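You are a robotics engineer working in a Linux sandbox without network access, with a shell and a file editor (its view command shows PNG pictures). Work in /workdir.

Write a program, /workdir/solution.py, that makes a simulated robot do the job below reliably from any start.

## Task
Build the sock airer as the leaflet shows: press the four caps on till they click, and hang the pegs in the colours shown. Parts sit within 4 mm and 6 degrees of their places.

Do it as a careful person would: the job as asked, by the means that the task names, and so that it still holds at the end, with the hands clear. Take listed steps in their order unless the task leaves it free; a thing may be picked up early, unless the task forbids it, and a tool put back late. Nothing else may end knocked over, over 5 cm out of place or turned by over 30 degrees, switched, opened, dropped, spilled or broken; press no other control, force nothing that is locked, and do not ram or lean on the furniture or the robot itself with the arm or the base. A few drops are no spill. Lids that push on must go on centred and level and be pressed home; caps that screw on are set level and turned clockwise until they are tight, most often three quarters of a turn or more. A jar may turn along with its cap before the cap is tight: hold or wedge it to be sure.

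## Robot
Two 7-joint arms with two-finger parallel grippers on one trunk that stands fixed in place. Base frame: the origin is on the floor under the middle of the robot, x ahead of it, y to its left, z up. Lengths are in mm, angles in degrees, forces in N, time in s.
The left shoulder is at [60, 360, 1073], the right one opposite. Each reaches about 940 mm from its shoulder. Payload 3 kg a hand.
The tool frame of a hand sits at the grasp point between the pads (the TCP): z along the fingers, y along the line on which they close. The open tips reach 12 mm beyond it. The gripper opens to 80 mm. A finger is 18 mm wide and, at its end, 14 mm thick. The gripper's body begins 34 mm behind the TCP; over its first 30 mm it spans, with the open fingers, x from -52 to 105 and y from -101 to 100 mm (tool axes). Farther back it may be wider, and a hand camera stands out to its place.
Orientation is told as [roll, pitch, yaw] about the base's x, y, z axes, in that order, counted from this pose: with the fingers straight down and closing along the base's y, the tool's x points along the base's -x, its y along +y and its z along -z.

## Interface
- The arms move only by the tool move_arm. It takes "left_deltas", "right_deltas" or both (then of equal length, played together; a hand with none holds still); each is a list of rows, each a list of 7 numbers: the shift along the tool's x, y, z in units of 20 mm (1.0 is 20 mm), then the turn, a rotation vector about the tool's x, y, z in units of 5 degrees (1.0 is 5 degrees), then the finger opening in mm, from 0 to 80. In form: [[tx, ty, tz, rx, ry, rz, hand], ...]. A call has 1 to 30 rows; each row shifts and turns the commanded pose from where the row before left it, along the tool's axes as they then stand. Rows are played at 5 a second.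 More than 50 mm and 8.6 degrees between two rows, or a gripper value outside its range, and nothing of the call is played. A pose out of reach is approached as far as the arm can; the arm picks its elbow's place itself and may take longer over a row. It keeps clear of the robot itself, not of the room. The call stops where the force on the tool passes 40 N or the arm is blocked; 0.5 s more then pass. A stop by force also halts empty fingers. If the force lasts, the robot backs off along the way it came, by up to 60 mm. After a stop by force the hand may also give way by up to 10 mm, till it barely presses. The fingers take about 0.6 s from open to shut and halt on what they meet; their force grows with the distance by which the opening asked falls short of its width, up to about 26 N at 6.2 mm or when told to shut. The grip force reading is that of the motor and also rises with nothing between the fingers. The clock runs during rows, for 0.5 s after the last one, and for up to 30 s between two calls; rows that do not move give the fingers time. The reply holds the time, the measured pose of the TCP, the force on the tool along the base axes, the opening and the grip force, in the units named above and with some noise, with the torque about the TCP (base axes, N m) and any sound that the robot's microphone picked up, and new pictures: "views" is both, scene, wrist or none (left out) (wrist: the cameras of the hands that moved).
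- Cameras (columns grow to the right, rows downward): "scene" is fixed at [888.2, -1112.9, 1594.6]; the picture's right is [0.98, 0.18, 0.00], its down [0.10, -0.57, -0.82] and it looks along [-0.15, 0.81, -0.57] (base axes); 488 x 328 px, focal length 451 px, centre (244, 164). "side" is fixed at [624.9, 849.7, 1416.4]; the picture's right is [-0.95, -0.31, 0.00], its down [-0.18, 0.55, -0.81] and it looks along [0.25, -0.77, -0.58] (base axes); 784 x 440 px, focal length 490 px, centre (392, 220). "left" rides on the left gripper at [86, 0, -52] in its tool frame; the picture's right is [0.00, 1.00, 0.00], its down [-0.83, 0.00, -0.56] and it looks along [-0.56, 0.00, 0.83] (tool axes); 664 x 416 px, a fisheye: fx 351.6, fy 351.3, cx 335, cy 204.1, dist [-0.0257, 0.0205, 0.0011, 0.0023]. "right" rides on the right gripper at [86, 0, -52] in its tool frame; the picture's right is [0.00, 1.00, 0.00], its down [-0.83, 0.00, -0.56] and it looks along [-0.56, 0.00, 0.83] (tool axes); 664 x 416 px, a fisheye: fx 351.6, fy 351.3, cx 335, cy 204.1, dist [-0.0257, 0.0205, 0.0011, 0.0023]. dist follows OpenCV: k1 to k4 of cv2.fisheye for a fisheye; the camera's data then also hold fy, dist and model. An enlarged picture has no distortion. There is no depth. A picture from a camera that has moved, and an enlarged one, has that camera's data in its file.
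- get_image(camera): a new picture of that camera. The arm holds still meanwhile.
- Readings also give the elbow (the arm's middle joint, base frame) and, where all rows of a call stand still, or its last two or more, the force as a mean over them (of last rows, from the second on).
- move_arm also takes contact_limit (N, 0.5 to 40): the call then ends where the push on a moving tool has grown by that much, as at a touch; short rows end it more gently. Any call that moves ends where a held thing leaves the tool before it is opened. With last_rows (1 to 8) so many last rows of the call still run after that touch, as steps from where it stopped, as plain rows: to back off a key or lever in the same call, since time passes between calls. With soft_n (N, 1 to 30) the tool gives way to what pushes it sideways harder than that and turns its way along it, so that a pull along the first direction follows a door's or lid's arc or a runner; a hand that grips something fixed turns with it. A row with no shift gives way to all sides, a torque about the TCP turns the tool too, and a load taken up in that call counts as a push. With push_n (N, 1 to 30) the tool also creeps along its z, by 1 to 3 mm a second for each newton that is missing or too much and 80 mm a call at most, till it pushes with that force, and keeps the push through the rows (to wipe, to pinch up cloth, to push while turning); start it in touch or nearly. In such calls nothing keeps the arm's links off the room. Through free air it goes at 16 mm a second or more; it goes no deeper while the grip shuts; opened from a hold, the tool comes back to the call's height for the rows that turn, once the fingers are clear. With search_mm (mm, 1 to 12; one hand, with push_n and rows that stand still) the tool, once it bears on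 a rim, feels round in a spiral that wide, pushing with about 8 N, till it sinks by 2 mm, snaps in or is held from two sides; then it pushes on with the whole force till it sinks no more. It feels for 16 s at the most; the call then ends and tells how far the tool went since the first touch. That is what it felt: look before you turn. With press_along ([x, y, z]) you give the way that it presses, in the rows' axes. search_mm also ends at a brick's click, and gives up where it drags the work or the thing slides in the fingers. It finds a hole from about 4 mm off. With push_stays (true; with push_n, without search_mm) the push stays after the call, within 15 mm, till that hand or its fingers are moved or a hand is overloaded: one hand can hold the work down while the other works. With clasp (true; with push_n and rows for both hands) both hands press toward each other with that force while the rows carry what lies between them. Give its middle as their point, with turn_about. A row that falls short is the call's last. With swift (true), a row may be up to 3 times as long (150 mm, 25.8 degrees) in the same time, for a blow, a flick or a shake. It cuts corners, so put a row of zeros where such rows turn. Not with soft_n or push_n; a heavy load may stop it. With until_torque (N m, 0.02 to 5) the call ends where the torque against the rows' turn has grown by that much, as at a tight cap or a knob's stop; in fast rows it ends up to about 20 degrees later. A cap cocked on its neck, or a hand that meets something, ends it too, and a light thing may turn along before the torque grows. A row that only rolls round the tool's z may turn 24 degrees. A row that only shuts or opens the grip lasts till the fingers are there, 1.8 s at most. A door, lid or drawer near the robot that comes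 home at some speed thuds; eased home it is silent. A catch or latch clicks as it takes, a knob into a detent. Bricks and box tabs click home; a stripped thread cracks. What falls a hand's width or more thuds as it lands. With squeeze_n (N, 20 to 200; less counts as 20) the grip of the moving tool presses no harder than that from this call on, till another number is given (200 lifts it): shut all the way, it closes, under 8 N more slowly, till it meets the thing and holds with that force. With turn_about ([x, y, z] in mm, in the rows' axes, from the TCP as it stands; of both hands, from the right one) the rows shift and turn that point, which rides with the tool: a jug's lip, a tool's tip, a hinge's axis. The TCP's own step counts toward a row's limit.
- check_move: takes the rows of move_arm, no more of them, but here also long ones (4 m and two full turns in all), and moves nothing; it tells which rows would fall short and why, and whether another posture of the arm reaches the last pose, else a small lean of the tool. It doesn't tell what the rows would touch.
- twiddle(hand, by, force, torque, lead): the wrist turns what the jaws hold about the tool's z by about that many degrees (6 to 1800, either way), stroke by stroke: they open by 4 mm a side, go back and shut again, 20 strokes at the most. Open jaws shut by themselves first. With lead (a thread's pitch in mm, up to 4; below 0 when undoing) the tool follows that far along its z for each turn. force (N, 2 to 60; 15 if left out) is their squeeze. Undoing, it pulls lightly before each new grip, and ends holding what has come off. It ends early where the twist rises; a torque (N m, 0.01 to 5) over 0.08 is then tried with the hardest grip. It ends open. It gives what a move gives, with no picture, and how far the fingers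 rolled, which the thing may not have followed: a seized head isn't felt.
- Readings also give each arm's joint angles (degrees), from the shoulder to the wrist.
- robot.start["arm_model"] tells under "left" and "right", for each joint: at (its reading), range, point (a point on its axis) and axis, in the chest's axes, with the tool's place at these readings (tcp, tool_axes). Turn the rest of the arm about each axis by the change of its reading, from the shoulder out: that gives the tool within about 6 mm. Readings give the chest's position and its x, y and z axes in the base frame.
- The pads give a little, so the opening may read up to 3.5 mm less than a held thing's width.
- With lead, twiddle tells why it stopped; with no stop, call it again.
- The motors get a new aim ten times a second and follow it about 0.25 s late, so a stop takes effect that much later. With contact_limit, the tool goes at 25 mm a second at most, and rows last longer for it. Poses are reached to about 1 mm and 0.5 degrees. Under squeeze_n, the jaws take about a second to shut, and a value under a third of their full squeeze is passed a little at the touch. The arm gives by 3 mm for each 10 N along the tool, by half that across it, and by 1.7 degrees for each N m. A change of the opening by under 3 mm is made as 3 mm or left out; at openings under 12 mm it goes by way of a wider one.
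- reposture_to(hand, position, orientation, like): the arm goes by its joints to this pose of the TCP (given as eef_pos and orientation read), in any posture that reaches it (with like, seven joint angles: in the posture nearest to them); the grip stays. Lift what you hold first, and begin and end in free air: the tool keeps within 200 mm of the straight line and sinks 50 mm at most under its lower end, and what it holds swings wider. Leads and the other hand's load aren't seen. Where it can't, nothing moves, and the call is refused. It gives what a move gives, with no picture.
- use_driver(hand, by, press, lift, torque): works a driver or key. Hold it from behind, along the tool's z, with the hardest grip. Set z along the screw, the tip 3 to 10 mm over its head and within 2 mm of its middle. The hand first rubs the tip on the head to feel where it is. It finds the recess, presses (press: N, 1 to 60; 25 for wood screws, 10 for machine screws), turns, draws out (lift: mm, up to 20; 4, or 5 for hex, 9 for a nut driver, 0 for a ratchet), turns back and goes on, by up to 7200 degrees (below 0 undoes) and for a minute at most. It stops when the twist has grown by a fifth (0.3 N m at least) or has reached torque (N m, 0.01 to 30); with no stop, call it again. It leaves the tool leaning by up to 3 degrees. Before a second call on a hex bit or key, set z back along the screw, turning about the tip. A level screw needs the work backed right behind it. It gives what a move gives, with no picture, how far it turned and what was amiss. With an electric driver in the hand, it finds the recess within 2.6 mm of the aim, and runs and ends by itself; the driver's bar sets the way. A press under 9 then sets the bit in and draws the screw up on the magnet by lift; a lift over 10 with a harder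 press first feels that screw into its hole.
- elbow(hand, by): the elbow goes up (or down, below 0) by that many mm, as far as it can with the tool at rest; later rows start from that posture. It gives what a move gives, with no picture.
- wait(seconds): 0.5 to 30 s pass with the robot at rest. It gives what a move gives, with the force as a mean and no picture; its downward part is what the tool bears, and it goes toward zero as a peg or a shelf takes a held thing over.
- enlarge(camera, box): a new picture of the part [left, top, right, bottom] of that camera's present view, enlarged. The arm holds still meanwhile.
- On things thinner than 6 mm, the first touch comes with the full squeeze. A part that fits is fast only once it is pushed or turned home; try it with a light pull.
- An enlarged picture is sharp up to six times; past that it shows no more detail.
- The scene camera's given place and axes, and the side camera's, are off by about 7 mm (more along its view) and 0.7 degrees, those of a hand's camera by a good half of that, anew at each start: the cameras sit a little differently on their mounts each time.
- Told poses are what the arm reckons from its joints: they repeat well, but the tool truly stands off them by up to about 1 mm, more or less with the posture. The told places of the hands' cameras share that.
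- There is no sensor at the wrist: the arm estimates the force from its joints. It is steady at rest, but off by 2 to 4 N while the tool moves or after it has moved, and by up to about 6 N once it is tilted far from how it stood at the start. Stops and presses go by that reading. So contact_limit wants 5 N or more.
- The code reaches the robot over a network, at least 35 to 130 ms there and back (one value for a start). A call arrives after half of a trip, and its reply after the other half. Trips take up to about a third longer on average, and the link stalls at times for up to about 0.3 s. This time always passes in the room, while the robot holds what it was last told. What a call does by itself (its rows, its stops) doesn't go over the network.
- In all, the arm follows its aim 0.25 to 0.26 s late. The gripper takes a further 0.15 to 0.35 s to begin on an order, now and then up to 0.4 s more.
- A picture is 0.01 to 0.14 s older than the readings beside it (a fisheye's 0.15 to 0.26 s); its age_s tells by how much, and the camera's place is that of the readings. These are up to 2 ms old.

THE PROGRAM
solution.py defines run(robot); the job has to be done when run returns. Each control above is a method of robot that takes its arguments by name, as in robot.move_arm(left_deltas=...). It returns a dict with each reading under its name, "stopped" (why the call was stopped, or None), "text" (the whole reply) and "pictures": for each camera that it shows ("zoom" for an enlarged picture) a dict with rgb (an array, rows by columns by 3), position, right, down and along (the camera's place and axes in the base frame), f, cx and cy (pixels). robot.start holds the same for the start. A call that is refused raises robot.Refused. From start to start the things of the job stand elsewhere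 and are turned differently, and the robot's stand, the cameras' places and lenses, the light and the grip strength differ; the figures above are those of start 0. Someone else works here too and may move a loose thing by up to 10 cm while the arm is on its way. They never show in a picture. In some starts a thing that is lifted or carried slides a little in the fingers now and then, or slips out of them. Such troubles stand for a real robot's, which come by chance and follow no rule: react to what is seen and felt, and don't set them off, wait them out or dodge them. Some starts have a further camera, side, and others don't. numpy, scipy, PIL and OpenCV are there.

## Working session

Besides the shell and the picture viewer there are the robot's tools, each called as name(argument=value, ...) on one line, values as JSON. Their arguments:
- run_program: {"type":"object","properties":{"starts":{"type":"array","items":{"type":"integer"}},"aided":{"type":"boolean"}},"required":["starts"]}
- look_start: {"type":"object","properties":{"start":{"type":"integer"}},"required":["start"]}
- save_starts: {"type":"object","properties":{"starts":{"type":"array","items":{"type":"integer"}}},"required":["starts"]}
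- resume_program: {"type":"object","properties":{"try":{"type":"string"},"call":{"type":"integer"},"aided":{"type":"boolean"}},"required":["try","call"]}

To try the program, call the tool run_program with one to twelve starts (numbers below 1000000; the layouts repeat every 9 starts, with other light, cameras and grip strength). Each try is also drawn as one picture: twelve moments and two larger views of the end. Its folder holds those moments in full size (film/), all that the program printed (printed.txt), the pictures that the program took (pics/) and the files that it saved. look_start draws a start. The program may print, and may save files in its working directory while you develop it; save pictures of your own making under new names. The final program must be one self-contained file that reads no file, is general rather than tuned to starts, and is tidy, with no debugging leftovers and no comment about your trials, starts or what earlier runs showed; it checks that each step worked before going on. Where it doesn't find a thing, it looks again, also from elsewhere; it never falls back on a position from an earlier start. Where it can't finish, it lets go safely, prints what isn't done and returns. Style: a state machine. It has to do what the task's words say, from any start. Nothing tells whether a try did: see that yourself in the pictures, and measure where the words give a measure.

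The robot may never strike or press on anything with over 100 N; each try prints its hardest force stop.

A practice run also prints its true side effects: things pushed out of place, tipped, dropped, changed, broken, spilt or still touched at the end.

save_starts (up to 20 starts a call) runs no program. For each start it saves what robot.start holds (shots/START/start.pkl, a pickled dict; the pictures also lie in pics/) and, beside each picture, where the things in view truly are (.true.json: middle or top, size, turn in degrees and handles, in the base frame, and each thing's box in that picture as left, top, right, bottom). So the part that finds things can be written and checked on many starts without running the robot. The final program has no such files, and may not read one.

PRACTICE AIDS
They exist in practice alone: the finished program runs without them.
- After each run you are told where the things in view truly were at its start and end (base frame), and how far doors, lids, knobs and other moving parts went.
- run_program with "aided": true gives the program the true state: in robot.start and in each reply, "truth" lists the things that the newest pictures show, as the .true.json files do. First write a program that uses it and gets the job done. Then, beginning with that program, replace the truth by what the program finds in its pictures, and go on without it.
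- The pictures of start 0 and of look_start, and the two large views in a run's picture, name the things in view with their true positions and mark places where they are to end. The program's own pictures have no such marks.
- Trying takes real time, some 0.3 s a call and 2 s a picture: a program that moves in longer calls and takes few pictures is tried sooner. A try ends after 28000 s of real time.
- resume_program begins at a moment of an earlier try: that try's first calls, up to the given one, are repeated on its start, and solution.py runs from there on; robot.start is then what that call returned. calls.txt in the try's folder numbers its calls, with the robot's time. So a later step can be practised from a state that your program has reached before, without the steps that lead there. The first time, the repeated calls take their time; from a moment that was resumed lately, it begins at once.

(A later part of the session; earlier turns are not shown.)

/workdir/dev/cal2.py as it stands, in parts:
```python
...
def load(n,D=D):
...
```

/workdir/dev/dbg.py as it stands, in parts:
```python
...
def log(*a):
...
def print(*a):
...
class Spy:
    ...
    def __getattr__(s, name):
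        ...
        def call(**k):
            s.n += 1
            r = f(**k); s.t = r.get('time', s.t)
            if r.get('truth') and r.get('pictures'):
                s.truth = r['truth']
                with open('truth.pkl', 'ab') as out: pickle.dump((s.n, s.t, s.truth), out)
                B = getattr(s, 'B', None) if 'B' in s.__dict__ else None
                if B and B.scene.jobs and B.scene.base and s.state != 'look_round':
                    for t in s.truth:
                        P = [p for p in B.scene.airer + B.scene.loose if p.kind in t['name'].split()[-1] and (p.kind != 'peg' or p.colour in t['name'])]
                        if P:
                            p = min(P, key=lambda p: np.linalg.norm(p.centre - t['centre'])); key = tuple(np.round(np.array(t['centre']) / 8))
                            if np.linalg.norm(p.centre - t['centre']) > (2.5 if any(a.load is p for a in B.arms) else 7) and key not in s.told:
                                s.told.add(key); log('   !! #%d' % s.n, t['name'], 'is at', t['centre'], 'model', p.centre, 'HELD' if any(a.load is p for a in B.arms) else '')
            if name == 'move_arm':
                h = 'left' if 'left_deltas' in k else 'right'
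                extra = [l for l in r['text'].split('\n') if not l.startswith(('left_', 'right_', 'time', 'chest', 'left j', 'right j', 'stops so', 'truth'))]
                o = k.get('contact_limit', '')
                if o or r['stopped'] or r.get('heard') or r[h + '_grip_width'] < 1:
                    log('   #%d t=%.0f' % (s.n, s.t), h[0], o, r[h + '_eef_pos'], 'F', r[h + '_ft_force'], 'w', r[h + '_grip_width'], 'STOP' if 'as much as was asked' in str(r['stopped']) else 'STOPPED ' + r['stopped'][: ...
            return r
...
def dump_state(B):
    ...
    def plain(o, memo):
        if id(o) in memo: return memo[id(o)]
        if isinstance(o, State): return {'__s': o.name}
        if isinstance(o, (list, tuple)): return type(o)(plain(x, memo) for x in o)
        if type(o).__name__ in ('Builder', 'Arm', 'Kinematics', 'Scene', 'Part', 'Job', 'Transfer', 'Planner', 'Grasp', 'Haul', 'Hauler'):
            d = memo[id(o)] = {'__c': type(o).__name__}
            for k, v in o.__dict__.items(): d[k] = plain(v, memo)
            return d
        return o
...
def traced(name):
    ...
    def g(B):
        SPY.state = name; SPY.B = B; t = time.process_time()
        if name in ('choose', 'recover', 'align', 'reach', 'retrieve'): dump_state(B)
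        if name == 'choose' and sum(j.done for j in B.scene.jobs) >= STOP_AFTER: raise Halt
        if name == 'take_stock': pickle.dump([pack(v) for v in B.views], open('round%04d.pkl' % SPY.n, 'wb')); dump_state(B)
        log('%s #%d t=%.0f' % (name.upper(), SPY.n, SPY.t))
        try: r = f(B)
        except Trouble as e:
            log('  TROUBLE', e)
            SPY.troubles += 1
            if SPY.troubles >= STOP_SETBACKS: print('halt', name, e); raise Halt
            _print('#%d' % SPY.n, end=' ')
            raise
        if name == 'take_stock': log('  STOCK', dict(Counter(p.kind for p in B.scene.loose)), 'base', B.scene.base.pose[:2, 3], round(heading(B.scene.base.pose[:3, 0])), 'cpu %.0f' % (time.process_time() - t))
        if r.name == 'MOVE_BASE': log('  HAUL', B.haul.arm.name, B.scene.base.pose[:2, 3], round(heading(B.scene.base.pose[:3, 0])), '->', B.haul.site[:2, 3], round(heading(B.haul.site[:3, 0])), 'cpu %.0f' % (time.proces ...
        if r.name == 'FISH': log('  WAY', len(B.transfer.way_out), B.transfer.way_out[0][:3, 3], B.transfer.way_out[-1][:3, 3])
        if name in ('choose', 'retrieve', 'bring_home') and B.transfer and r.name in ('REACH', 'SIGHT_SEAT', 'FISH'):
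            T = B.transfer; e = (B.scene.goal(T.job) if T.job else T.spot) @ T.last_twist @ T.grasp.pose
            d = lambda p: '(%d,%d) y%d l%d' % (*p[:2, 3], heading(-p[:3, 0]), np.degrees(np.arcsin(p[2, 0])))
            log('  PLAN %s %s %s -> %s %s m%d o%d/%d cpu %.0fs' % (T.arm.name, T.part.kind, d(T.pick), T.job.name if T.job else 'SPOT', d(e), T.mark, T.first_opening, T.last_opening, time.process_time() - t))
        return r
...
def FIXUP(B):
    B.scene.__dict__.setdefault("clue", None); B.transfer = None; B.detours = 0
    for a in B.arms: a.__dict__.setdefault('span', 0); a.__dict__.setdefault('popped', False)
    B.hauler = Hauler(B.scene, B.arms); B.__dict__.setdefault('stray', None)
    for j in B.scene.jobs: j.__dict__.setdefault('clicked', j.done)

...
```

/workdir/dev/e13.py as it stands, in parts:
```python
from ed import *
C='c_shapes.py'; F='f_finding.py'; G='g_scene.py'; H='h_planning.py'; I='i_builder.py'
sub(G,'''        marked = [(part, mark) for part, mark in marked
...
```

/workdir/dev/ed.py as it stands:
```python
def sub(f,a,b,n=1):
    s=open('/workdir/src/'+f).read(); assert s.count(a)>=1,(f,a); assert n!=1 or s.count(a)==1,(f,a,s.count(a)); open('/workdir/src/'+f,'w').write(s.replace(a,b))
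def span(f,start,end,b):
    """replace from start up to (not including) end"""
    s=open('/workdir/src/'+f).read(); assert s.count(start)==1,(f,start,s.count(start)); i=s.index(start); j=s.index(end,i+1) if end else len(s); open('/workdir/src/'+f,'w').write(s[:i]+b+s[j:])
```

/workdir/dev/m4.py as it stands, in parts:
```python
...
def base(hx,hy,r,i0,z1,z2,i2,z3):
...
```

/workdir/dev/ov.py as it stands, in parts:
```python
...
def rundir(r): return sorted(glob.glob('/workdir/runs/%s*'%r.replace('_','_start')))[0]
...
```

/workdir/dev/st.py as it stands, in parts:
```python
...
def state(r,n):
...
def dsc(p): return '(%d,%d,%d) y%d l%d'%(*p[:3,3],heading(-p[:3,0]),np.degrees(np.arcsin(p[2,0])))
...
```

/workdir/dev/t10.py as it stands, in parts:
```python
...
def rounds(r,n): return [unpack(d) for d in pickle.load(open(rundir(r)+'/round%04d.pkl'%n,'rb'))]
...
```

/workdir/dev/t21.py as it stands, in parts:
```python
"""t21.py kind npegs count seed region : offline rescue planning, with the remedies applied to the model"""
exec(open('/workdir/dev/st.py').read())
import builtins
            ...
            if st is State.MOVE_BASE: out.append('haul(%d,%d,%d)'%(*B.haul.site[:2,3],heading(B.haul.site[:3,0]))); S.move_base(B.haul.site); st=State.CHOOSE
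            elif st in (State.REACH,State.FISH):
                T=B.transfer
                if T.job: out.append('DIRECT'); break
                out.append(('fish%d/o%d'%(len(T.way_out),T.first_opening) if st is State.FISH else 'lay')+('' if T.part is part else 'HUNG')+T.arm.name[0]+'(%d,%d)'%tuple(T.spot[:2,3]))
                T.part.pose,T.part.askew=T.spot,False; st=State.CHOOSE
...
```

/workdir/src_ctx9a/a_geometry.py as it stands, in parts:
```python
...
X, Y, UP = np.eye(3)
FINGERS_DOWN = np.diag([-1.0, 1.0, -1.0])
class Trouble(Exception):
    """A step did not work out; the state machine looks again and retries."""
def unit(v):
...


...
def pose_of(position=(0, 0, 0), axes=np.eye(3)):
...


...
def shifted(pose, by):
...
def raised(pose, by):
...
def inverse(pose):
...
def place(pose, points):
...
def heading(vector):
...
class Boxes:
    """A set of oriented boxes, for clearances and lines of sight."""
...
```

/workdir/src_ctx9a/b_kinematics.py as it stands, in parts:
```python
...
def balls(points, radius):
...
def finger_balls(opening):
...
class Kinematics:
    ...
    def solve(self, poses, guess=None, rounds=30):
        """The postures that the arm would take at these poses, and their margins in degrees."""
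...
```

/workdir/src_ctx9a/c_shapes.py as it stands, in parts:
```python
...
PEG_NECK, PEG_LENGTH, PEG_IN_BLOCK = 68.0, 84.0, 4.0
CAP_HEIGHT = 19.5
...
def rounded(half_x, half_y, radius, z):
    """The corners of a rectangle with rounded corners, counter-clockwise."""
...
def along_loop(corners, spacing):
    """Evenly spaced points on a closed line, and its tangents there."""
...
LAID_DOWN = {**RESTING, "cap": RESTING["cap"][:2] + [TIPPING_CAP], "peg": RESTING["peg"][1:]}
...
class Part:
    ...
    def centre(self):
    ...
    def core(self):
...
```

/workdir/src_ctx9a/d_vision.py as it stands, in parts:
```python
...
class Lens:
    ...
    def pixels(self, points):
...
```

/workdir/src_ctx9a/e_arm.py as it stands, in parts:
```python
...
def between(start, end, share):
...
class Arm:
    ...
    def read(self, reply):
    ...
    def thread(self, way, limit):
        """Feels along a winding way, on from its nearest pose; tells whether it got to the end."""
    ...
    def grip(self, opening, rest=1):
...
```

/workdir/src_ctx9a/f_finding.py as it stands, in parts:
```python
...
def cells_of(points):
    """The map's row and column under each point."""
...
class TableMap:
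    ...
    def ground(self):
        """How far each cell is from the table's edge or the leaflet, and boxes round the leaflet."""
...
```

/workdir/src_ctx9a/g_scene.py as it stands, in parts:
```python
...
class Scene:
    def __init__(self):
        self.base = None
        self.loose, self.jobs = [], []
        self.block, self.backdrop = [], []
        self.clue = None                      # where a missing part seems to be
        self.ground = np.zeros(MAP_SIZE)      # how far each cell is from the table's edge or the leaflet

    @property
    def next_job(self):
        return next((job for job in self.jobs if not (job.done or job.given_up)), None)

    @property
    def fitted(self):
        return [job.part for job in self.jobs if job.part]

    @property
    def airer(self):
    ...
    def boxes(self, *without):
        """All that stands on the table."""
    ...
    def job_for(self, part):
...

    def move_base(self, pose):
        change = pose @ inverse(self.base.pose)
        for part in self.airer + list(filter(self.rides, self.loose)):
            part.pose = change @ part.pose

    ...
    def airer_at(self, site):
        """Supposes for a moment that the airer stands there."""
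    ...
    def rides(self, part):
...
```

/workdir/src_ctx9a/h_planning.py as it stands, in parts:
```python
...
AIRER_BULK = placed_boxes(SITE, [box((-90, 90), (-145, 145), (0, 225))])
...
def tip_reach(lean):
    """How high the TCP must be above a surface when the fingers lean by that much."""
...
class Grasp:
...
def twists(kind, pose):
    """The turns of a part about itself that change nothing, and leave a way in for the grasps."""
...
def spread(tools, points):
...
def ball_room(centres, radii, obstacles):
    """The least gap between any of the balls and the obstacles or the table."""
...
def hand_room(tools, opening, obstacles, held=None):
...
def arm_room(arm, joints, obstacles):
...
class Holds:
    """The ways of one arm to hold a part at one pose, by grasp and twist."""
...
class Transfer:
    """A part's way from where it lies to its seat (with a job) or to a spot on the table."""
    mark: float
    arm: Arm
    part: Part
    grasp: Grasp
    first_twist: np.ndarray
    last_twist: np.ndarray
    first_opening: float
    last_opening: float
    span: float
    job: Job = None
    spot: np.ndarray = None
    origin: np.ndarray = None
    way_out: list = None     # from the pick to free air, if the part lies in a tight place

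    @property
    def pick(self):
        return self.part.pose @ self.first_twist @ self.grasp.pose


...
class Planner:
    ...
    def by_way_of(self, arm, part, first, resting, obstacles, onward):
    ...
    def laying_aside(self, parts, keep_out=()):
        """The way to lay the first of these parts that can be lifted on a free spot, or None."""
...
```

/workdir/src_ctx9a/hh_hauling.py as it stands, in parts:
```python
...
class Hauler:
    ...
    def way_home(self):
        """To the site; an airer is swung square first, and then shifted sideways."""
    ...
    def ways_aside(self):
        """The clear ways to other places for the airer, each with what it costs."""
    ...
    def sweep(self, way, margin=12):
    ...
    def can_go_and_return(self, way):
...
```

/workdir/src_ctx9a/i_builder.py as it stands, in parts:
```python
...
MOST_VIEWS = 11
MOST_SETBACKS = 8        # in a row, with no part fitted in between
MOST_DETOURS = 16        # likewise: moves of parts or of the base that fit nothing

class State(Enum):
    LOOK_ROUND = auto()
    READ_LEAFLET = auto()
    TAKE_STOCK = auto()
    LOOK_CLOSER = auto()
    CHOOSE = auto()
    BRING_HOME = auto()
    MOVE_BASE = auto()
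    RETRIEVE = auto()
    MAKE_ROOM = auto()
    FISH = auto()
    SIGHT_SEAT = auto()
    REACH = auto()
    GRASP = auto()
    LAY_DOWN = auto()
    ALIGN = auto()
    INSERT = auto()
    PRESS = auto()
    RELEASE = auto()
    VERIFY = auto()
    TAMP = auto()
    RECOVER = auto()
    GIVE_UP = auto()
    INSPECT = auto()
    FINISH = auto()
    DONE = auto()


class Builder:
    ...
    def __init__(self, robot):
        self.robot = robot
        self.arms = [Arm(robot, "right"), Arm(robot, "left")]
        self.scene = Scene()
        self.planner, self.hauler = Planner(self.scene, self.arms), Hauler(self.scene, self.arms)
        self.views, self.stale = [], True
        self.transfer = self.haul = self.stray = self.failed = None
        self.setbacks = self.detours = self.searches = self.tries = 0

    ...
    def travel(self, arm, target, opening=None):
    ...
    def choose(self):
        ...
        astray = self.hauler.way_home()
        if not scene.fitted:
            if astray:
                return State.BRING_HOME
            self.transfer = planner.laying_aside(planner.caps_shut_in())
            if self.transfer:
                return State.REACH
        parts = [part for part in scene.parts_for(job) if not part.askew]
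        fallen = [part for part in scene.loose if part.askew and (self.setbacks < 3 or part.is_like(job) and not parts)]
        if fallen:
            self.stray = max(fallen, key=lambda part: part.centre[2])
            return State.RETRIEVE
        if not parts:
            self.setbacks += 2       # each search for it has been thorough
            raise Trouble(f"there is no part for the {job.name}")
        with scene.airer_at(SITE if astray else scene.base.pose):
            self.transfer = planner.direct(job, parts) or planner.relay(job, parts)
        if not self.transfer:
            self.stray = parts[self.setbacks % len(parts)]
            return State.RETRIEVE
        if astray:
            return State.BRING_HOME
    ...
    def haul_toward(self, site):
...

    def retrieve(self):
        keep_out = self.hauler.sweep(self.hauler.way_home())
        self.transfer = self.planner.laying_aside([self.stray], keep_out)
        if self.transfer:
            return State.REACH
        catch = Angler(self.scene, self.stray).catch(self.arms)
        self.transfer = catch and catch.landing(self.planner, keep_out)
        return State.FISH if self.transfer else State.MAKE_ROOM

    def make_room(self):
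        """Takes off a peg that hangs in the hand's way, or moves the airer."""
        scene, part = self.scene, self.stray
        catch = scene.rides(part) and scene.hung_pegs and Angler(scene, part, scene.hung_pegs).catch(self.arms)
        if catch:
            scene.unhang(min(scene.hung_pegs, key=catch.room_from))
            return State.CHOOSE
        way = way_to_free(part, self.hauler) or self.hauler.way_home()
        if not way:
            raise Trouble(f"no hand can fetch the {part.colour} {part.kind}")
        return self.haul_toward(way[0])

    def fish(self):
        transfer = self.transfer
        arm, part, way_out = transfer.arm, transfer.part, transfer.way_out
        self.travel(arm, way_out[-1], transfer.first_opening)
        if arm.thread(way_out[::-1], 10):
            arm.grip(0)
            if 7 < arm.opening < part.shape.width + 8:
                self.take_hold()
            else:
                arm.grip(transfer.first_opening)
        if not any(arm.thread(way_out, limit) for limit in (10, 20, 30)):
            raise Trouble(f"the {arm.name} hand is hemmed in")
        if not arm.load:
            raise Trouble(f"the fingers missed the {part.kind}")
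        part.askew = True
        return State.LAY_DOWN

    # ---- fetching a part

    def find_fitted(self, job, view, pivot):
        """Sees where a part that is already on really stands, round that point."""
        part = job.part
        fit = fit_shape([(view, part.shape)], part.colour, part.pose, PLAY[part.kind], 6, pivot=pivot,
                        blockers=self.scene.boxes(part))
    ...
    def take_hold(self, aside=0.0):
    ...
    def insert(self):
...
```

```bash
cd /workdir; cat > src/hi_fishing.py <<'E'


# --------------------------------------------------------------------------
# Fishing a part out of a tight place
# --------------------------------------------------------------------------

PALM = pose_of(-70 * UP)
JAW_OPENINGS = (44, 80)


@dataclass
class Touches:
    """Tool poses from which the fingers would shift a part, and its poses once they have."""
    opening: float
    tools: np.ndarray
    strokes: np.ndarray      # how the hand moves meanwhile
    outcomes: np.ndarray
    costs: np.ndarray

    def only(self, which):
        return Touches(self.opening, self.tools[which], self.strokes[which], self.outcomes[which], self.costs[which])

    @property
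    def worth(self):
        return np.exp(-self.costs).sum()


@dataclass
class Catch:
    """An arm, one touch on a part, and the way from it out to free air."""
    arm: Arm
    part: Part
    touch: Touches
    way_out: list

    def room_from(self, other):
        return hand_room(np.array(self.way_out), self.touch.opening, Boxes(other.boxes)).min()

    def landing(self, planner, keep_out):
        """The transfer that lays the part down: level if the pinch allows it, else as it is held."""
        part, tool, held = self.part, self.touch.tools[0], self.touch.outcomes[0]
        first = Holds([Grasp(inverse(held) @ tool, 0)], inverse(part.pose) @ held[None, None], np.zeros((1, 1)),
                      self.arm.joints[None, None], np.full((1, 1), self.touch.opening), part.shape.width)
        lowest = min(place(held, part.shape.corners)[:, 2].min(), place(tool, finger_balls(0)[:, :3])[:, 2].min() - 4)
        as_held = shifted(held, -np.r_[place(held, part.shape.centre)[:2], lowest])
        obstacles = Boxes(planner.scene.boxes(part) + keep_out + AIRER_BULK)
        onward = planner.onward(planner.scene.job_for(part))
        transfers = (planner.by_way_of(self.arm, part, first, resting, obstacles, onward)
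                     for resting in (LAID_DOWN[part.kind][0], as_held))
        return next(filter(None, transfers), None)


def poses_of(positions, axes=np.eye(3)):
    poses = np.tile(np.eye(4), (len(positions), 1, 1))
    poses[:, :3, :3], poses[:, :3, 3] = axes, positions
    return poses


def swivels(points, angles, shifts):
    """The motions that turn things about these points, and then shift them."""
    turns = Rotation.from_rotvec(np.outer(angles, UP), degrees=True).as_matrix()
    return poses_of(points + shifts, turns) @ poses_of(-points)


def fingers_at(part, pose, spots, yaws, chance):
    """Tool poses at spots on a part's axis, at any lean; the tips may stay high, at a cost."""
    leans, shallows = chance.uniform((-28, 0), (58, 1), (len(spots), 2)).T
    radii = np.where((part.kind == "cap") | (part.kind == "peg") & (spots[:, 2] > PEG_NECK), 10, 6)
    axes = Rotation.from_euler("ZY", np.c_[yaws, leans], degrees=True).as_matrix() @ FINGERS_DOWN
    offsets = np.outer(tip_reach(leans) - radii * (1 - shallows ** 2), UP) - axes[:, :, 2] * (6, 6, 0)
    return poses_of(place(pose, spots) + offsets, axes), 3 * shallows ** 2


def random_pinches(part, opening, chance, count):
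    """The jaws may shut askew and off centre: they gather the part up as they shut."""
    skews, asides = chance.uniform(-1, 1, (2, count)) * [[55], [opening / 2 - 12]]
    if part.kind == "cap":
        pose, spots = pose_of(part.centre - CAP_HEIGHT / 2 * UP), np.tile(part.shape.centre, (count, 1))
        in_line, skews = chance.uniform(0, 360, count), 0 * skews
    else:
        pose, spots = part.pose @ twists(part.kind, part.pose)[0], chance.choice(part.shape.core[2:-1], count)
        in_line = heading(pose[:3, part.shape.axis]) + chance.choice((0, 180), count)
    tools, costs = fingers_at(part, pose, spots, in_line, chance)
    jaws = swivels(tools[:, :3, 3], skews, 0)[:, :3, :3] @ tools[:, :3, 1:2]
    motions = swivels(place(pose, spots), skews, asides[:, None] * jaws[..., 0])
    costs += np.abs(skews) / 25 + np.abs(asides) / 12
    return Touches(opening, motions @ tools, np.zeros((count, 3)), motions @ pose, costs)


def random_nudges(part, chance, count):
    """The shut fingers push the part at its side or end, and it swings as it slides."""
    shape, is_cap = part.shape, part.kind == "cap"
    axis = unit(part.pose[:3, shape.axis] * (1, 1, 0)) if not is_cap else X
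    senses, at_end = chance.choice((-1, 1), count), chance.random(count) < 0.3 * (not is_cap)
    angles = np.where(at_end, chance.uniform(-8, 8, count), chance.uniform(45, 135, count) + 90 * is_cap * at_end)
    angles = chance.uniform(0, 180, count) if is_cap else angles
    ways = senses[:, None] * Rotation.from_rotvec(np.outer(angles, UP), degrees=True).apply(axis)
    spots = shape.core[np.where(at_end, np.where(senses > 0, 0, -1), chance.integers(0, len(shape.core), count))]
    spots = np.tile(shape.centre, (count, 1)) if is_cap else spots
    tools, costs = fingers_at(part, part.pose, spots, chance.uniform(0, 360, count), chance)
    lengths, run_ups = chance.uniform((15, 0), (70, 14), (count, 2)).T
    lengths *= 1 + 0.8 * at_end
    points, outcomes = place(part.pose, spots), np.tile(part.pose, (count, 1, 1))
    for step in [lengths[:, None] * ways / 6] * 6:
        levers = points - spread(outcomes, shape.centre[None])[:, 0]
        swings = np.cross(levers, step)[:, 2] / (np.sum(levers ** 2, axis=1) + (0.4 * shape.length) ** 2)
        points, outcomes = points + step, swivels(points, np.degrees(swings), step) @ outcomes
    return Touches(0, shifted(tools, -(18 + run_ups[:, None]) * ways), (lengths + run_ups)[:, None] * ways, outcomes,
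                   costs + lengths / 100)


class Angler:
    """Finds pinches on a part, and ways to them, among all that stands there but the ignored parts."""

    def __init__(self, scene, part, ignored=()):
        self.scene, self.part, self.ignored = scene, part, ignored
        others = scene.boxes(part, *ignored)
        self.others, self.obstacles = Boxes(others), Boxes(others + part.boxes)
        # The part touches what it lies on, so its bulk is taken a little less than it is.
        self.bulk = np.vstack([balls(points, min(ball_room(place(part.pose, points), 0, self.others), radius) - 2)
                               for points, radius in ((part.shape.skin, 0), (part.shape.core, 5.5))])
        self.chance = np.random.default_rng()

    def touches(self, count):
        """The sets of touches for which there is room."""
        for opening in JAW_OPENINGS:
            pinches = random_pinches(self.part, opening, self.chance, count)
            pinches = pinches.only(self.has_room(pinches.outcomes))
            for jaws in map(finger_balls, np.linspace(opening, 10, 4)):
                pinches = pinches.only(ball_room(spread(pinches.tools, jaws[:, :3]), jaws[:, 3], self.others) > 0.5)
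            yield pinches.only(hand_room(pinches.tools, opening, self.obstacles) > 0.8)

    def has_room(self, poses):
        return ball_room(spread(poses, self.bulk[:, :3]), self.bulk[:, 3], self.others) > 0.8

    def room(self, tools, touches):
        """The clearance of the hand at these poses, with the part that each touch has put in it."""
        held = spread(tools @ inverse(touches.tools) @ touches.outcomes, self.bulk[:, :3])
        return np.minimum(hand_room(tools, touches.opening, self.obstacles), ball_room(held, self.bulk[:, 3], self.others))

    def reaches(self, arm, tools, guess=None):
        """Which of these poses the arm can take, and its postures there."""
        if not len(tools):
            return np.zeros(0, bool), np.zeros((0, 7))
        postures, margins = arm.kinematics.solve(tools, guess, 16 if guess is None else 4)
        return (margins > 0) & (arm_room(arm, postures, self.obstacles) > 0), postures

    def prospects(self, arms, count=4000):
        """Each arm with the touches that it can reach; the best first."""
        found = []
        for touches in self.touches(count):
            touches = touches.only(slice(count // 12))
            for arm in arms:
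                reached, postures = self.reaches(arm, touches.tools)
                if touches.strokes.any():
                    reached &= self.reaches(arm, shifted(touches.tools, touches.strokes), postures)[0]
                if reached.any():
                    found.append((arm, touches.only(reached)))
        return sorted(found, key=lambda item: -item[1].worth)

    def promising(self, arms):
        return self.prospects(arms)

    def catch(self, arms):
        for arm, touches in self.promising(arms):
            root, way = self.wriggle(arm, touches)
            if way:
                touch = touches.only([root])
                return Catch(arm, self.part, touch, [shifted(way[0], touch.strokes[0])] + self.smoothed(way, touch))
        return None

    def wriggle(self, arm, touches, rounds=90, brood=300):
        """Grows a tree of small steps from the touches till one gets to where the hand can rise freely."""
        chance, poses = self.chance, touches.tools
        roots, parents = np.arange(len(poses)), np.full(len(poses), -1)
        rooms, postures = self.room(poses, touches), self.reaches(arm, poses)[1]
        for _ in range(rounds):
            palms = (poses @ PALM)[:, :3, 3]
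            _, cells, crowds = np.unique(np.c_[palms // 15, poses[:, :2, 1] // 0.12], axis=0,
                                         return_inverse=True, return_counts=True)
            outward = np.linalg.norm((palms - self.scene.base.centre)[:, :2], axis=1)
            odds = np.exp(outward / 25 + np.minimum(rooms, 8) / 4 - touches.costs[roots]) / crowds[cells.ravel()] ** 2
            picked = chance.choice(len(poses), brood, p=odds / odds.sum())
            turns = Rotation.from_rotvec(chance.uniform(-2.5, 2.5, (brood, 3)), degrees=True).as_matrix()
            steps = poses_of(chance.uniform(-8, 8, (brood, 3)) * chance.choice((0.4, 1), (brood, 1)), turns)
            new = poses[picked] @ PALM @ steps @ inverse(PALM)
            new_rooms = self.room(new, touches.only(roots[picked]))
            keep = np.flatnonzero(new_rooms > np.minimum(rooms[picked], 3))
            reached, new_postures = self.reaches(arm, new[keep], postures[picked[keep]])
            keep = keep[reached]
            free = len(poses) + np.flatnonzero(new_rooms[keep] > 15)
            poses, postures = np.vstack([poses, new[keep]]), np.vstack([postures, new_postures[reached]])
            rooms = np.r_[rooms, new_rooms[keep]]
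            roots, parents = np.r_[roots, roots[picked[keep]]], np.r_[parents, picked[keep]]
            for rise in range(20, 260, 20):
                free = free[self.room(raised(poses[free], rise), touches.only(roots[free])) > 15]
            if len(free):
                chain = [min(free, key=lambda k: touches.costs[roots[k]])]
                while parents[chain[0]] >= 0:
                    chain.insert(0, parents[chain[0]])
                return chain[0], list(poses[chain])
        return None, None

    def smoothed(self, way, touch):
        for _, k in itertools.product(range(8), range(1, len(way) - 1)):
            middle = between(way[k - 1], way[k + 1], 0.5)
            before, after = self.room(np.array([way[k], middle]), touch)
            way[k] = middle if after >= min(before, 6) else way[k]
        return way


class Nudger(Angler):
    """Finds nudges that bring a part to where it can be pinched."""

    def touches(self, count):
        nudges = random_nudges(self.part, self.chance, 3 * count)
        nudges = nudges.only(self.has_room(nudges.outcomes))
        nudges = nudges.only(self.scene.ground[cells_of(spread(nudges.outcomes, self.part.shape.core))].min(1) > 5)
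        nudges = nudges.only(self.room(nudges.tools, nudges) > 1.5)
        for share in np.linspace(1, 0, 10, endpoint=False):
            nudges = nudges.only(hand_room(shifted(nudges.tools, share * nudges.strokes), 0, self.others) > 1)
        yield nudges

    def room(self, tools, touches):
        return hand_room(tools, 0, self.obstacles)

    def promising(self, arms):
        """Of each arm's best nudges, those after which a hand can reach a pinch."""
        found = []
        for arm, nudges in self.prospects(arms):
            nudges = nudges.only(np.argsort(nudges.costs - np.linalg.norm(nudges.strokes, axis=1) / 50)[:30])
            anglers = (Angler(self.scene, replace(self.part, pose=pose), [self.part, *self.ignored])
                       for pose in nudges.outcomes)
            worths = np.array([sum(touches.worth for _, touches in angler.prospects(arms, 800)) for angler in anglers])
            if worths.any():
                costs = nudges.costs - np.log(np.clip(worths, 1e-3, 4))
                found.append((arm, replace(nudges, costs=costs).only((worths > 0) & (costs < costs.min() + 1.5))))
        return sorted(found, key=lambda item: item[1].costs.min())


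def way_to_free(part, hauler, tactic):
    """The airer's way to the place where this tactic works best on the part, or None."""
    scene, arms, choices = hauler.scene, hauler.arms, []
    ignored = scene.pegs_round(part)
    for cost, way in hauler.ways_aside():
        with scene.airer_at(way[-1]):
            prospects = tactic(scene, part, ignored).prospects(arms, 2000)
        if prospects:
            choices.append((cost - min(np.log(prospects[0][1].worth), 3), way))
    ways = (way for _, way in sorted(choices, key=lambda choice: choice[0]) if hauler.can_go_and_return(way))
    for way in itertools.islice(ways, 5):
        with scene.airer_at(way[-1]):
            if tactic(scene, part, ignored).catch(arms):
                return way
    return None
E
cd dev; python3 - <<'E'
from ed import *
sub('hi_fishing.py','''    angles = np.where(at_end, chance.uniform(-8, 8, count), chance.uniform(45, 135, count) + 90 * is_cap * at_end)
    angles = chance.uniform(0, 180, count) if is_cap else angles
''','''    angles = chance.uniform(-1, 1, count) * np.where(at_end, 8, 90 if is_cap else 45) + 90 * ~at_end
''')
span('g_scene.py','    @property\n    def hung_pegs','    def move_base','''    def pegs_round(self, part):
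        """The pegs that may be in the hand's way to a fallen part: those on the bars, or those in the block."""
        if self.rides(part):
            return [peg for peg in self.fitted if peg.kind == "peg"]
        return [peg for peg in self.loose if peg.in_block and peg is not part]

    def unhang(self, peg):
        """Counts a hung peg among the fallen parts, so that it is laid aside."""
        job = next(job for job in self.jobs if job.part is peg)
        job.part, job.done, peg.askew = None, False, True
        self.loose.append(peg)

''')
sub('h_planning.py','''    way_out: list = None     # from the pick to free air, if the part lies in a tight place
''','')
sub('i_builder.py','''    FISH = auto()
''','''    NUDGE = auto()
    FISH = auto()
''')
sub('i_builder.py','self.transfer = self.haul = self.stray = self.failed = None','self.transfer = self.haul = self.stray = self.catch = self.failed = None')
sub('i_builder.py','MOST_SETBACKS = 8 ','MOST_SETBACKS = 12')
sub('i_builder.py','MOST_DETOURS = 16','MOST_DETOURS = 24')
sub('i_builder.py','self.setbacks < 3 or part','self.setbacks < 6 or part')
sub('i_builder.py','self.setbacks += 2       #','self.setbacks += 3       #')
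span('i_builder.py','    def retrieve(self):','    # ---- fetching a part','''    def retrieve(self):
        keep_out = self.hauler.sweep(self.hauler.way_home())
        self.transfer = self.planner.laying_aside([self.stray], keep_out)
        if self.transfer:
            return State.REACH
        self.catch = Angler(self.scene, self.stray).catch(self.arms)
        self.transfer = self.catch and self.catch.landing(self.planner, keep_out)
        return State.FISH if self.transfer else State.MAKE_ROOM

    def make_room(self):
        """Takes away a peg that is in the hand's way, or nudges the part, or moves the airer."""
        scene, part = self.scene, self.stray
        pegs = scene.pegs_round(part)
        blocked = pegs and Angler(scene, part, pegs).catch(self.arms)
        if not blocked:
            self.catch = Nudger(scene, part).catch(self.arms)
            if self.catch:
                return State.NUDGE
            blocked = pegs and Nudger(scene, part, pegs).catch(self.arms)
        if blocked:
            return self.take_away(min(pegs, key=blocked.room_from))
        way = way_to_free(part, self.hauler, Angler) or way_to_free(part, self.hauler, Nudger) or self.hauler.way_home()
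        if not way:
            raise Trouble(f"no hand can fetch the {part.colour} {part.kind}")
        return self.haul_toward(way[0])

    def take_away(self, peg):
        if not peg.in_block or peg in self.scene.fitted:
            self.scene.unhang(peg)
        self.transfer = self.planner.laying_aside([peg], self.hauler.sweep(self.hauler.way_home()))
        if not self.transfer:
            raise Trouble(f"the {peg.colour} peg is in the way")
        return State.REACH

    def wriggle_in(self):
        arm, way_out = self.catch.arm, self.catch.way_out
        self.travel(arm, way_out[-1], self.catch.touch.opening)
        return arm.thread(way_out[::-1], 10)

    def wriggle_out(self):
        arm = self.catch.arm
        if not any(arm.thread(self.catch.way_out, limit) for limit in (10, 20, 30)):
            raise Trouble(f"the {arm.name} hand is hemmed in")

    def nudge(self):
        self.wriggle_in()
        self.wriggle_out()
        self.stale = True
        return State.CHOOSE

    def fish(self):
        arm, part = self.catch.arm, self.catch.part
        if self.wriggle_in():
            arm.grip(0)
            if 7 < arm.opening < part.shape.width + 8:
                self.take_hold()
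            else:
                arm.grip(self.catch.touch.opening)
        self.wriggle_out()
        if not arm.load:
            raise Trouble(f"the fingers missed the {part.kind}")
        part.askew = True
        return State.LAY_DOWN

''')
sub('i_builder.py','if not peg.in_block or peg in self.scene.fitted:','if peg in self.scene.fitted:')
s=open('t21.py').read()
s=s.replace("""            elif st in (State.REACH,State.FISH):""","""            elif st is State.NUDGE:
                C=B.catch; C.part.pose=C.touch.outcomes[0]; out.append('nudge%s%d/%dmm->(%d,%d)y%d'%(C.arm.name[0],len(C.way_out),np.linalg.norm(C.touch.strokes[0]),*place(inverse(S.base.pose),C.part.centre)[:2],heading((inverse(S.base.pose)@C.part.pose)[:3,2]))); st=State.CHOOSE
            elif st in (State.REACH,State.FISH):""").replace("len(T.way_out),T.first_opening)","len(B.catch.way_out),T.first_opening)+'c%.1f'%B.catch.touch.costs[0]").replace("'fish%d/o%d'%(len(B.catch.way_out),T.first_opening)+'c%.1f'%B.catch.touch.costs[0] if","'fish%d/o%d'%(len(B.catch.way_out),T.first_opening)+'c%.1f'%B.catch.touch.costs[0] if")
open('t21.py','w').write(s)
s=open('dbg.py').read()
s=s.replace("if r.name == 'FISH': log('  WAY', len(B.transfer.way_out), B.transfer.way_out[0][:3, 3], B.transfer.way_out[-1][:3, 3])","if r.name in ('FISH', 'NUDGE'): C = B.catch; log('  WAY', C.arm.name, len(C.way_out), C.way_out[1][:3, 3], 'stroke', C.touch.strokes[0], 'out', C.way_out[-1][:3, 3], 'cost %.1f' % C.touch.costs[0], 'outcome', place(C.touch.outcomes[0], C.part.shape.centre), np.round(100 * C.touch.outcomes[0][:3, C.part.shape.axis]), 'cpu %.0f' % (time.process_time() - t))")
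s=s.replace("'Haul', 'Hauler')","'Haul', 'Hauler', 'Catch', 'Touches')").replace("if name in ('choose', 'retrieve', 'bring_home') and","if name in ('choose', 'retrieve', 'bring_home', 'make_room') and").replace("B.__dict__.setdefault('stray', None)","B.__dict__.setdefault('stray', None); B.catch = None")
s=s.replace("if o or r['stopped'] or r.get('heard') or r[h + '_grip_width'] < 1:","if o or r['stopped'] or r.get('heard') or r[h + '_grip_width'] < 1 or np.abs(np.array(k[h + '_deltas'])).max() == 0:")
open('dbg.py','w').write(s)
E
cat > t23.py <<'E'
exec(open('/workdir/dev/st.py').read())
B=state(sys.argv[1],int(sys.argv[2])); S=B.scene; B.setbacks=0; B.stale=False; st=State[sys.argv[3]] if len(sys.argv)>3 else State.CHOOSE
print([(p.kind,p.colour,p.centre.round(),p.askew) for p in S.loose if p.askew or p.kind in('peg','cap') and not p.upright])
out=[]; t=time.time()
src=open('/workdir/dev/t21.py').read(); part=None
exec('if 1:\n'+src[src.index('    try:'):])
E
export OMP_NUM_THREADS=1 OPENBLAS_NUM_THREADS=1; (timeout 500 python3 t23.py 028_8 629 > /tmp/a.log 2>&1 &  timeout 500 python3 t23.py 028_8 789 > /tmp/b.log 2>&1; wait); cat /tmp/a.log /tmp/b.log
```

```text
[('peg', 'blue', array([693., -81., 748.]), False), ('peg', 'yellow', array([776.,  -6., 755.]), True)]
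layHUNGr(644,-208) layHUNGr(700,-343) layHUNGr(630,-308) layHUNGl(806,364) nudger22/38mm->(35,-1)y50 fish36/o80c3.0HUNGr(791,-418) fish10/o44c0.9HUNGr(644,-453) haul(690,132,0) haul(688,3,0) DIRECT 50s
[('peg', 'blue', array([ 751., -268.,  748.]), False), ('peg', 'yellow', array([746.,   1., 755.]), True)]
haul(688,73,0) haul(688,143,0) haul(769,221,89) fish18/o80c2.9HUNGl(791,383) haul(689,142,0) haul(688,3,0) TROUBLE no hand can fetch the blue peg 81s
```

```bash
cd /workdir/dev; python3 - <<'E'
from ed import *
sub('hi_fishing.py','''    lengths, run_ups = chance.uniform((15, 0), (70, 14), (count, 2)).T
''','''    lengths, run_ups, asides = chance.uniform((15, 0, -9), (70, 14, 9), (count, 3)).T
    tools = shifted(tools, (asides * at_end)[:, None] * np.cross(ways, UP) - (18 + run_ups[:, None]) * ways)
''')
sub('hi_fishing.py','''    return Touches(0, shifted(tools, -(18 + run_ups[:, None]) * ways), (lengths + run_ups)[:, None] * ways, outcomes,
                   costs + lengths / 100)''','''    return Touches(0, tools, (lengths + run_ups)[:, None] * ways, outcomes, costs + lengths / 100)''')
E
cat > /tmp/q.py <<'E'
exec(open('/workdir/dev/st.py').read())
B=state('028_8',789); S=B.scene; part=[p for p in S.loose if p.colour=='blue'][0]
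N=Nudger(S,part); print(N.bulk[[0,-1]])
n=random_nudges(part,N.chance,12000); print(len(n.tools))
n=n.only(N.has_room(n.outcomes)); print(len(n.tools))
n=n.only(N.room(n.tools,n)>1.5); print(len(n.tools))
for share in np.linspace(1, 0, 10, endpoint=False):
    n = n.only(hand_room(shifted(n.tools, share * n.strokes), 0, N.others) > 1)
print(len(n.tools)); t=time.time()
print([(a.name,len(x.tools)) for a,x in N.prospects(B.arms)],time.time()-t)
print([(a.name,x.costs) for a,x in N.promising(B.arms)],time.time()-t)
C=N.catch(B.arms); print(time.time()-t, C and (dsc(C.touch.tools[0]),C.touch.strokes,place(C.touch.outcomes[0],part.shape.centre),C.touch.outcomes[0][:3,2],len(C.way_out)))
E
export OMP_NUM_THREADS=1 OPENBLAS_NUM_THREADS=1; python3 /tmp/q.py
```

```text
Traceback (most recent call last):
  File "/tmp/q.py", line 1, in <module>
    exec(open('/workdir/dev/st.py').read())
    ~~~~^^^^^^^^^^^^^^^^^^^^^^^^^^^^^^^^^^^
  File "<string>", line 2, in <module>
  File "<string>", line 2, in <module>
  File "<string>", line 1, in <module>
ModuleNotFoundError: No module named 'ld'
```

```bash
cd /workdir/dev; cp /tmp/q.py q.py; export OMP_NUM_THREADS=1 OPENBLAS_NUM_THREADS=1; python3 q.py
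```

```text
[[-5.5  -5.5   0.   -9.07]
 [ 0.    0.   79.8   0.92]]
12000
5832
7
4
[('right', 1)] 0.7871699333190918
[] 1.530219554901123
2.372066020965576 None
```

```bash
cd /workdir; python3 - <<'E'
import json,glob
for f in sorted(glob.glob('shots/8/pics/*true.json')+glob.glob('shots/8/*true.json')+glob.glob('shots/0/pics/*scene*true.json'))[:5]:
    d=json.load(open(f)); d=d if isinstance(d,list) else d.get('things',d)
    print(f,[(x['name'],x.get('centre'),x.get('size'),x.get('turn_deg',x.get('yaw'))) for x in d if 'peg' in x['name'] or 'block' in x['name']])
print(d[0])
E
cd dev; cat > q.py <<'E'
exec(open('/workdir/dev/t10.py').read().split("if __name__")[0])
exec(open('/workdir/dev/st.py').read())
B=state('028_8',789); S=B.scene
ims=[]
V=rounds('028_8',789)
for k in (0,1):
    v=V[k]; im=v.rgb.astype(np.uint8).copy(); im=cv2.resize(im,None,fx=3,fy=3)
    pose,half=S.block[0]
    for z in (half[2],-half[2]):
        P=place(pose,along_loop(rounded(half[0],half[1],1,z),3)[0]); 
        for p in v.pixels(P): cv2.circle(im,tuple(np.rint(p*3+1).astype(int)),1,(255,255,255),-1)
    c=(v.pixels(pose[:3,3][None])[0]*3).astype(int)
    im=im[max(c[1]-250,0):c[1]+250,max(c[0]-400,0):c[0]+400]
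    ims.append(cv2.resize(im[::-1,::-1,::-1],(800,500)))
cv2.imwrite('/workdir/view/a.png',np.hstack(ims))
E
python3 q.py
```

```text
shots/0/pics/000_scene.true.json [('wooden peg bar', [619.0, -12.0, 746.0], [282.0, 26.0, 12.0], -88.0), ('wooden peg bar', [681.0, -43.0, 746.0], [282.0, 26.0, 12.0], -86.0), ('red dolly peg', [826.0, -249.0, 786.0], [20.0, 20.0, 83.0], -76.0), ('red dolly peg', [790.0, -304.0, 786.0], [20.0, 20.0, 83.0], -76.0), ('yellow dolly peg', [769.0, -216.0, 786.0], [20.0, 20.0, 83.0], -76.0), ('yellow dolly peg', [848.0, -336.0, 786.0], [20.0, 20.0, 83.0], -76.0), ('purple dolly peg', [801.0, -347.0, 786.0], [20.0, 20.0, 83.0], -76.0), ('purple dolly peg', [815.0, -205.0, 786.0], [20.0, 20.0, 83.0], -76.0), ('blue dolly peg', [837.0, -292.0, 786.0], [20.0, 20.0, 83.0], -76.0)]
shots/8/pics/000_left.true.json [('wooden peg bar', [633.0, -105.0, 746.0], [282.0, 26.0, 12.0], -89.0), ('wooden peg bar', [681.0, -27.0, 746.0], [282.0, 26.0, 12.0], -88.0), ('red dolly peg', [833.0, -236.0, 786.0], [20.0, 20.0, 83.0], -83.0), ('red dolly peg', [791.0, -286.0, 786.0], [20.0, 20.0, 83.0], -83.0), ('yellow dolly peg', [780.0, -197.0, 786.0], [20.0, 20.0, 83.0], -83.0), ('yellow dolly peg', [844.0, -325.0, 786.0], [20.0, 20.0, 83.0], -83.0), ('purple dolly peg', [797.0, -331.0, 786.0], [20.0, 20.0, 83.0], -83.0), ('purple dolly peg', [828.0, -191.0, 786.0], [20.0, 20.0, 83.0], -83.0), ('blue dolly peg', [839.0, -281.0, 786.0], [20.0, 20.0, 83.0], -83.0)]
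shots/8/pics/000_right.true.json [('wooden peg bar', [633.0, -105.0, 746.0], [282.0, 26.0, 12.0], -89.0), ('wooden peg bar', [681.0, -27.0, 746.0], [282.0, 26.0, 12.0], -88.0), ('red dolly peg', [833.0, -236.0, 786.0], [20.0, 20.0, 83.0], -83.0), ('red dolly peg', [791.0, -286.0, 786.0], [20.0, 20.0, 83.0], -83.0), ('yellow dolly peg', [780.0, -197.0, 786.0], [20.0, 20.0, 83.0], -83.0), ('yellow dolly peg', [844.0, -325.0, 786.0], [20.0, 20.0, 83.0], -83.0), ('purple dolly peg', [797.0, -331.0, 786.0], [20.0, 20.0, 83.0], -83.0), ('purple dolly peg', [828.0, -191.0, 786.0], [20.0, 20.0, 83.0], -83.0), ('blue dolly peg', [839.0, -281.0, 786.0], [20.0, 20.0, 83.0], -83.0)]
shots/8/pics/000_scene.true.json [('wooden peg bar', [633.0, -105.0, 746.0], [282.0, 26.0, 12.0], -89.0), ('wooden peg bar', [681.0, -27.0, 746.0], [282.0, 26.0, 12.0], -88.0), ('red dolly peg', [833.0, -236.0, 786.0], [20.0, 20.0, 83.0], -83.0), ('red dolly peg', [791.0, -286.0, 786.0], [20.0, 20.0, 83.0], -83.0), ('yellow dolly peg', [780.0, -197.0, 786.0], [20.0, 20.0, 83.0], -83.0), ('yellow dolly peg', [844.0, -325.0, 786.0], [20.0, 20.0, 83.0], -83.0), ('purple dolly peg', [797.0, -331.0, 786.0], [20.0, 20.0, 83.0], -83.0), ('purple dolly peg', [828.0, -191.0, 786.0], [20.0, 20.0, 83.0], -83.0), ('blue dolly peg', [839.0, -281.0, 786.0], [20.0, 20.0, 83.0], -83.0)]
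shots/8/pics/000_side.true.json [('wooden peg bar', [633.0, -105.0, 746.0], [282.0, 26.0, 12.0], -89.0), ('wooden peg bar', [681.0, -27.0, 746.0], [282.0, 26.0, 12.0], -88.0), ('red dolly peg', [833.0, -236.0, 786.0], [20.0, 20.0, 83.0], -83.0), ('red dolly peg', [791.0, -286.0, 786.0], [20.0, 20.0, 83.0], -83.0), ('yellow dolly peg', [780.0, -197.0, 786.0], [20.0, 20.0, 83.0], -83.0), ('yellow dolly peg', [844.0, -325.0, 786.0], [20.0, 20.0, 83.0], -83.0), ('purple dolly peg', [797.0, -331.0, 786.0], [20.0, 20.0, 83.0], -83.0), ('purple dolly peg', [828.0, -191.0, 786.0], [20.0, 20.0, 83.0], -83.0), ('blue dolly peg', [839.0, -281.0, 786.0], [20.0, 20.0, 83.0], -83.0)]
{'name': 'teal airer base', 'centre': [857.0, 19.0, 758.0], 'size': [300.0, 190.0, 36.0], 'yaw': -77.0, 'tilt': 0, 'foot_top_z': [740.0, 776.0], 'box': [403, 199, 505, 302]}
```

View /workdir/view/a.png

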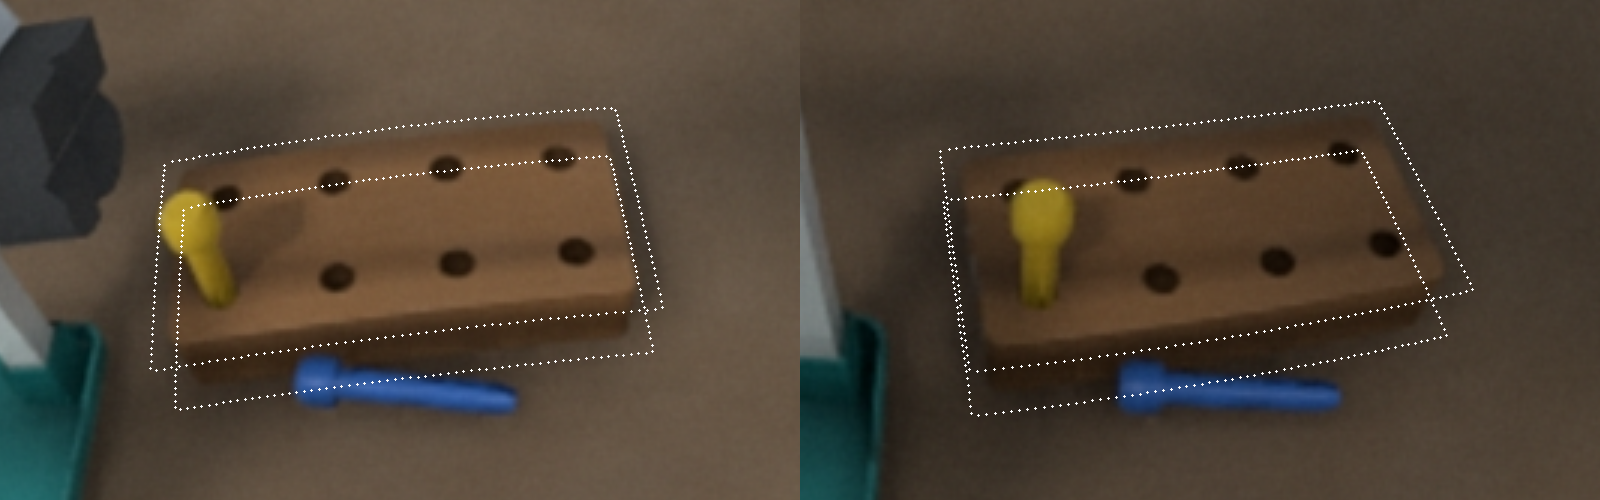

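```bash
cd /workdir/dev; cat > q.py <<'E'
exec(open('/workdir/dev/t10.py').read().split("if __name__")[0])
exec(open('/workdir/dev/st.py').read())
ims=[]
import glob
for r,n in (('028_8',789),('025_103',493)):
  B=state(r,n); S=B.scene
  V=rounds(r,n if r[2]=='8' else int(sorted(glob.glob(rundir(r)+'/round*'))[0][-8:-4]))
  pose,half=S.block[0]; half=half-(8,8,0)
  for v in sorted(V,key=lambda v:np.linalg.norm(v.eye-pose[:3,3]))[:2]:
    im=v.rgb.astype(np.uint8).copy(); im=cv2.resize(im,None,fx=3,fy=3)
    for z in (half[2],):
        P=place(pose,along_loop(rounded(half[0],half[1],1,z),6)[0]); 
        for p in v.pixels(P): cv2.circle(im,tuple(np.rint(p*3+1).astype(int)),1,(255,255,255),-1)
    c=(v.pixels(pose[:3,3][None])[0]*3).astype(int)
    im=cv2.getRectSubPix(im,(800,500),(float(c[0]),float(c[1])))
    ims.append(im[::-1,::-1,::-1])
cv2.imwrite('/workdir/view/a.png',np.vstack([np.hstack(ims[:2]),np.hstack(ims[2:])]))
E
python3 q.py
```

```text
(no output)
```

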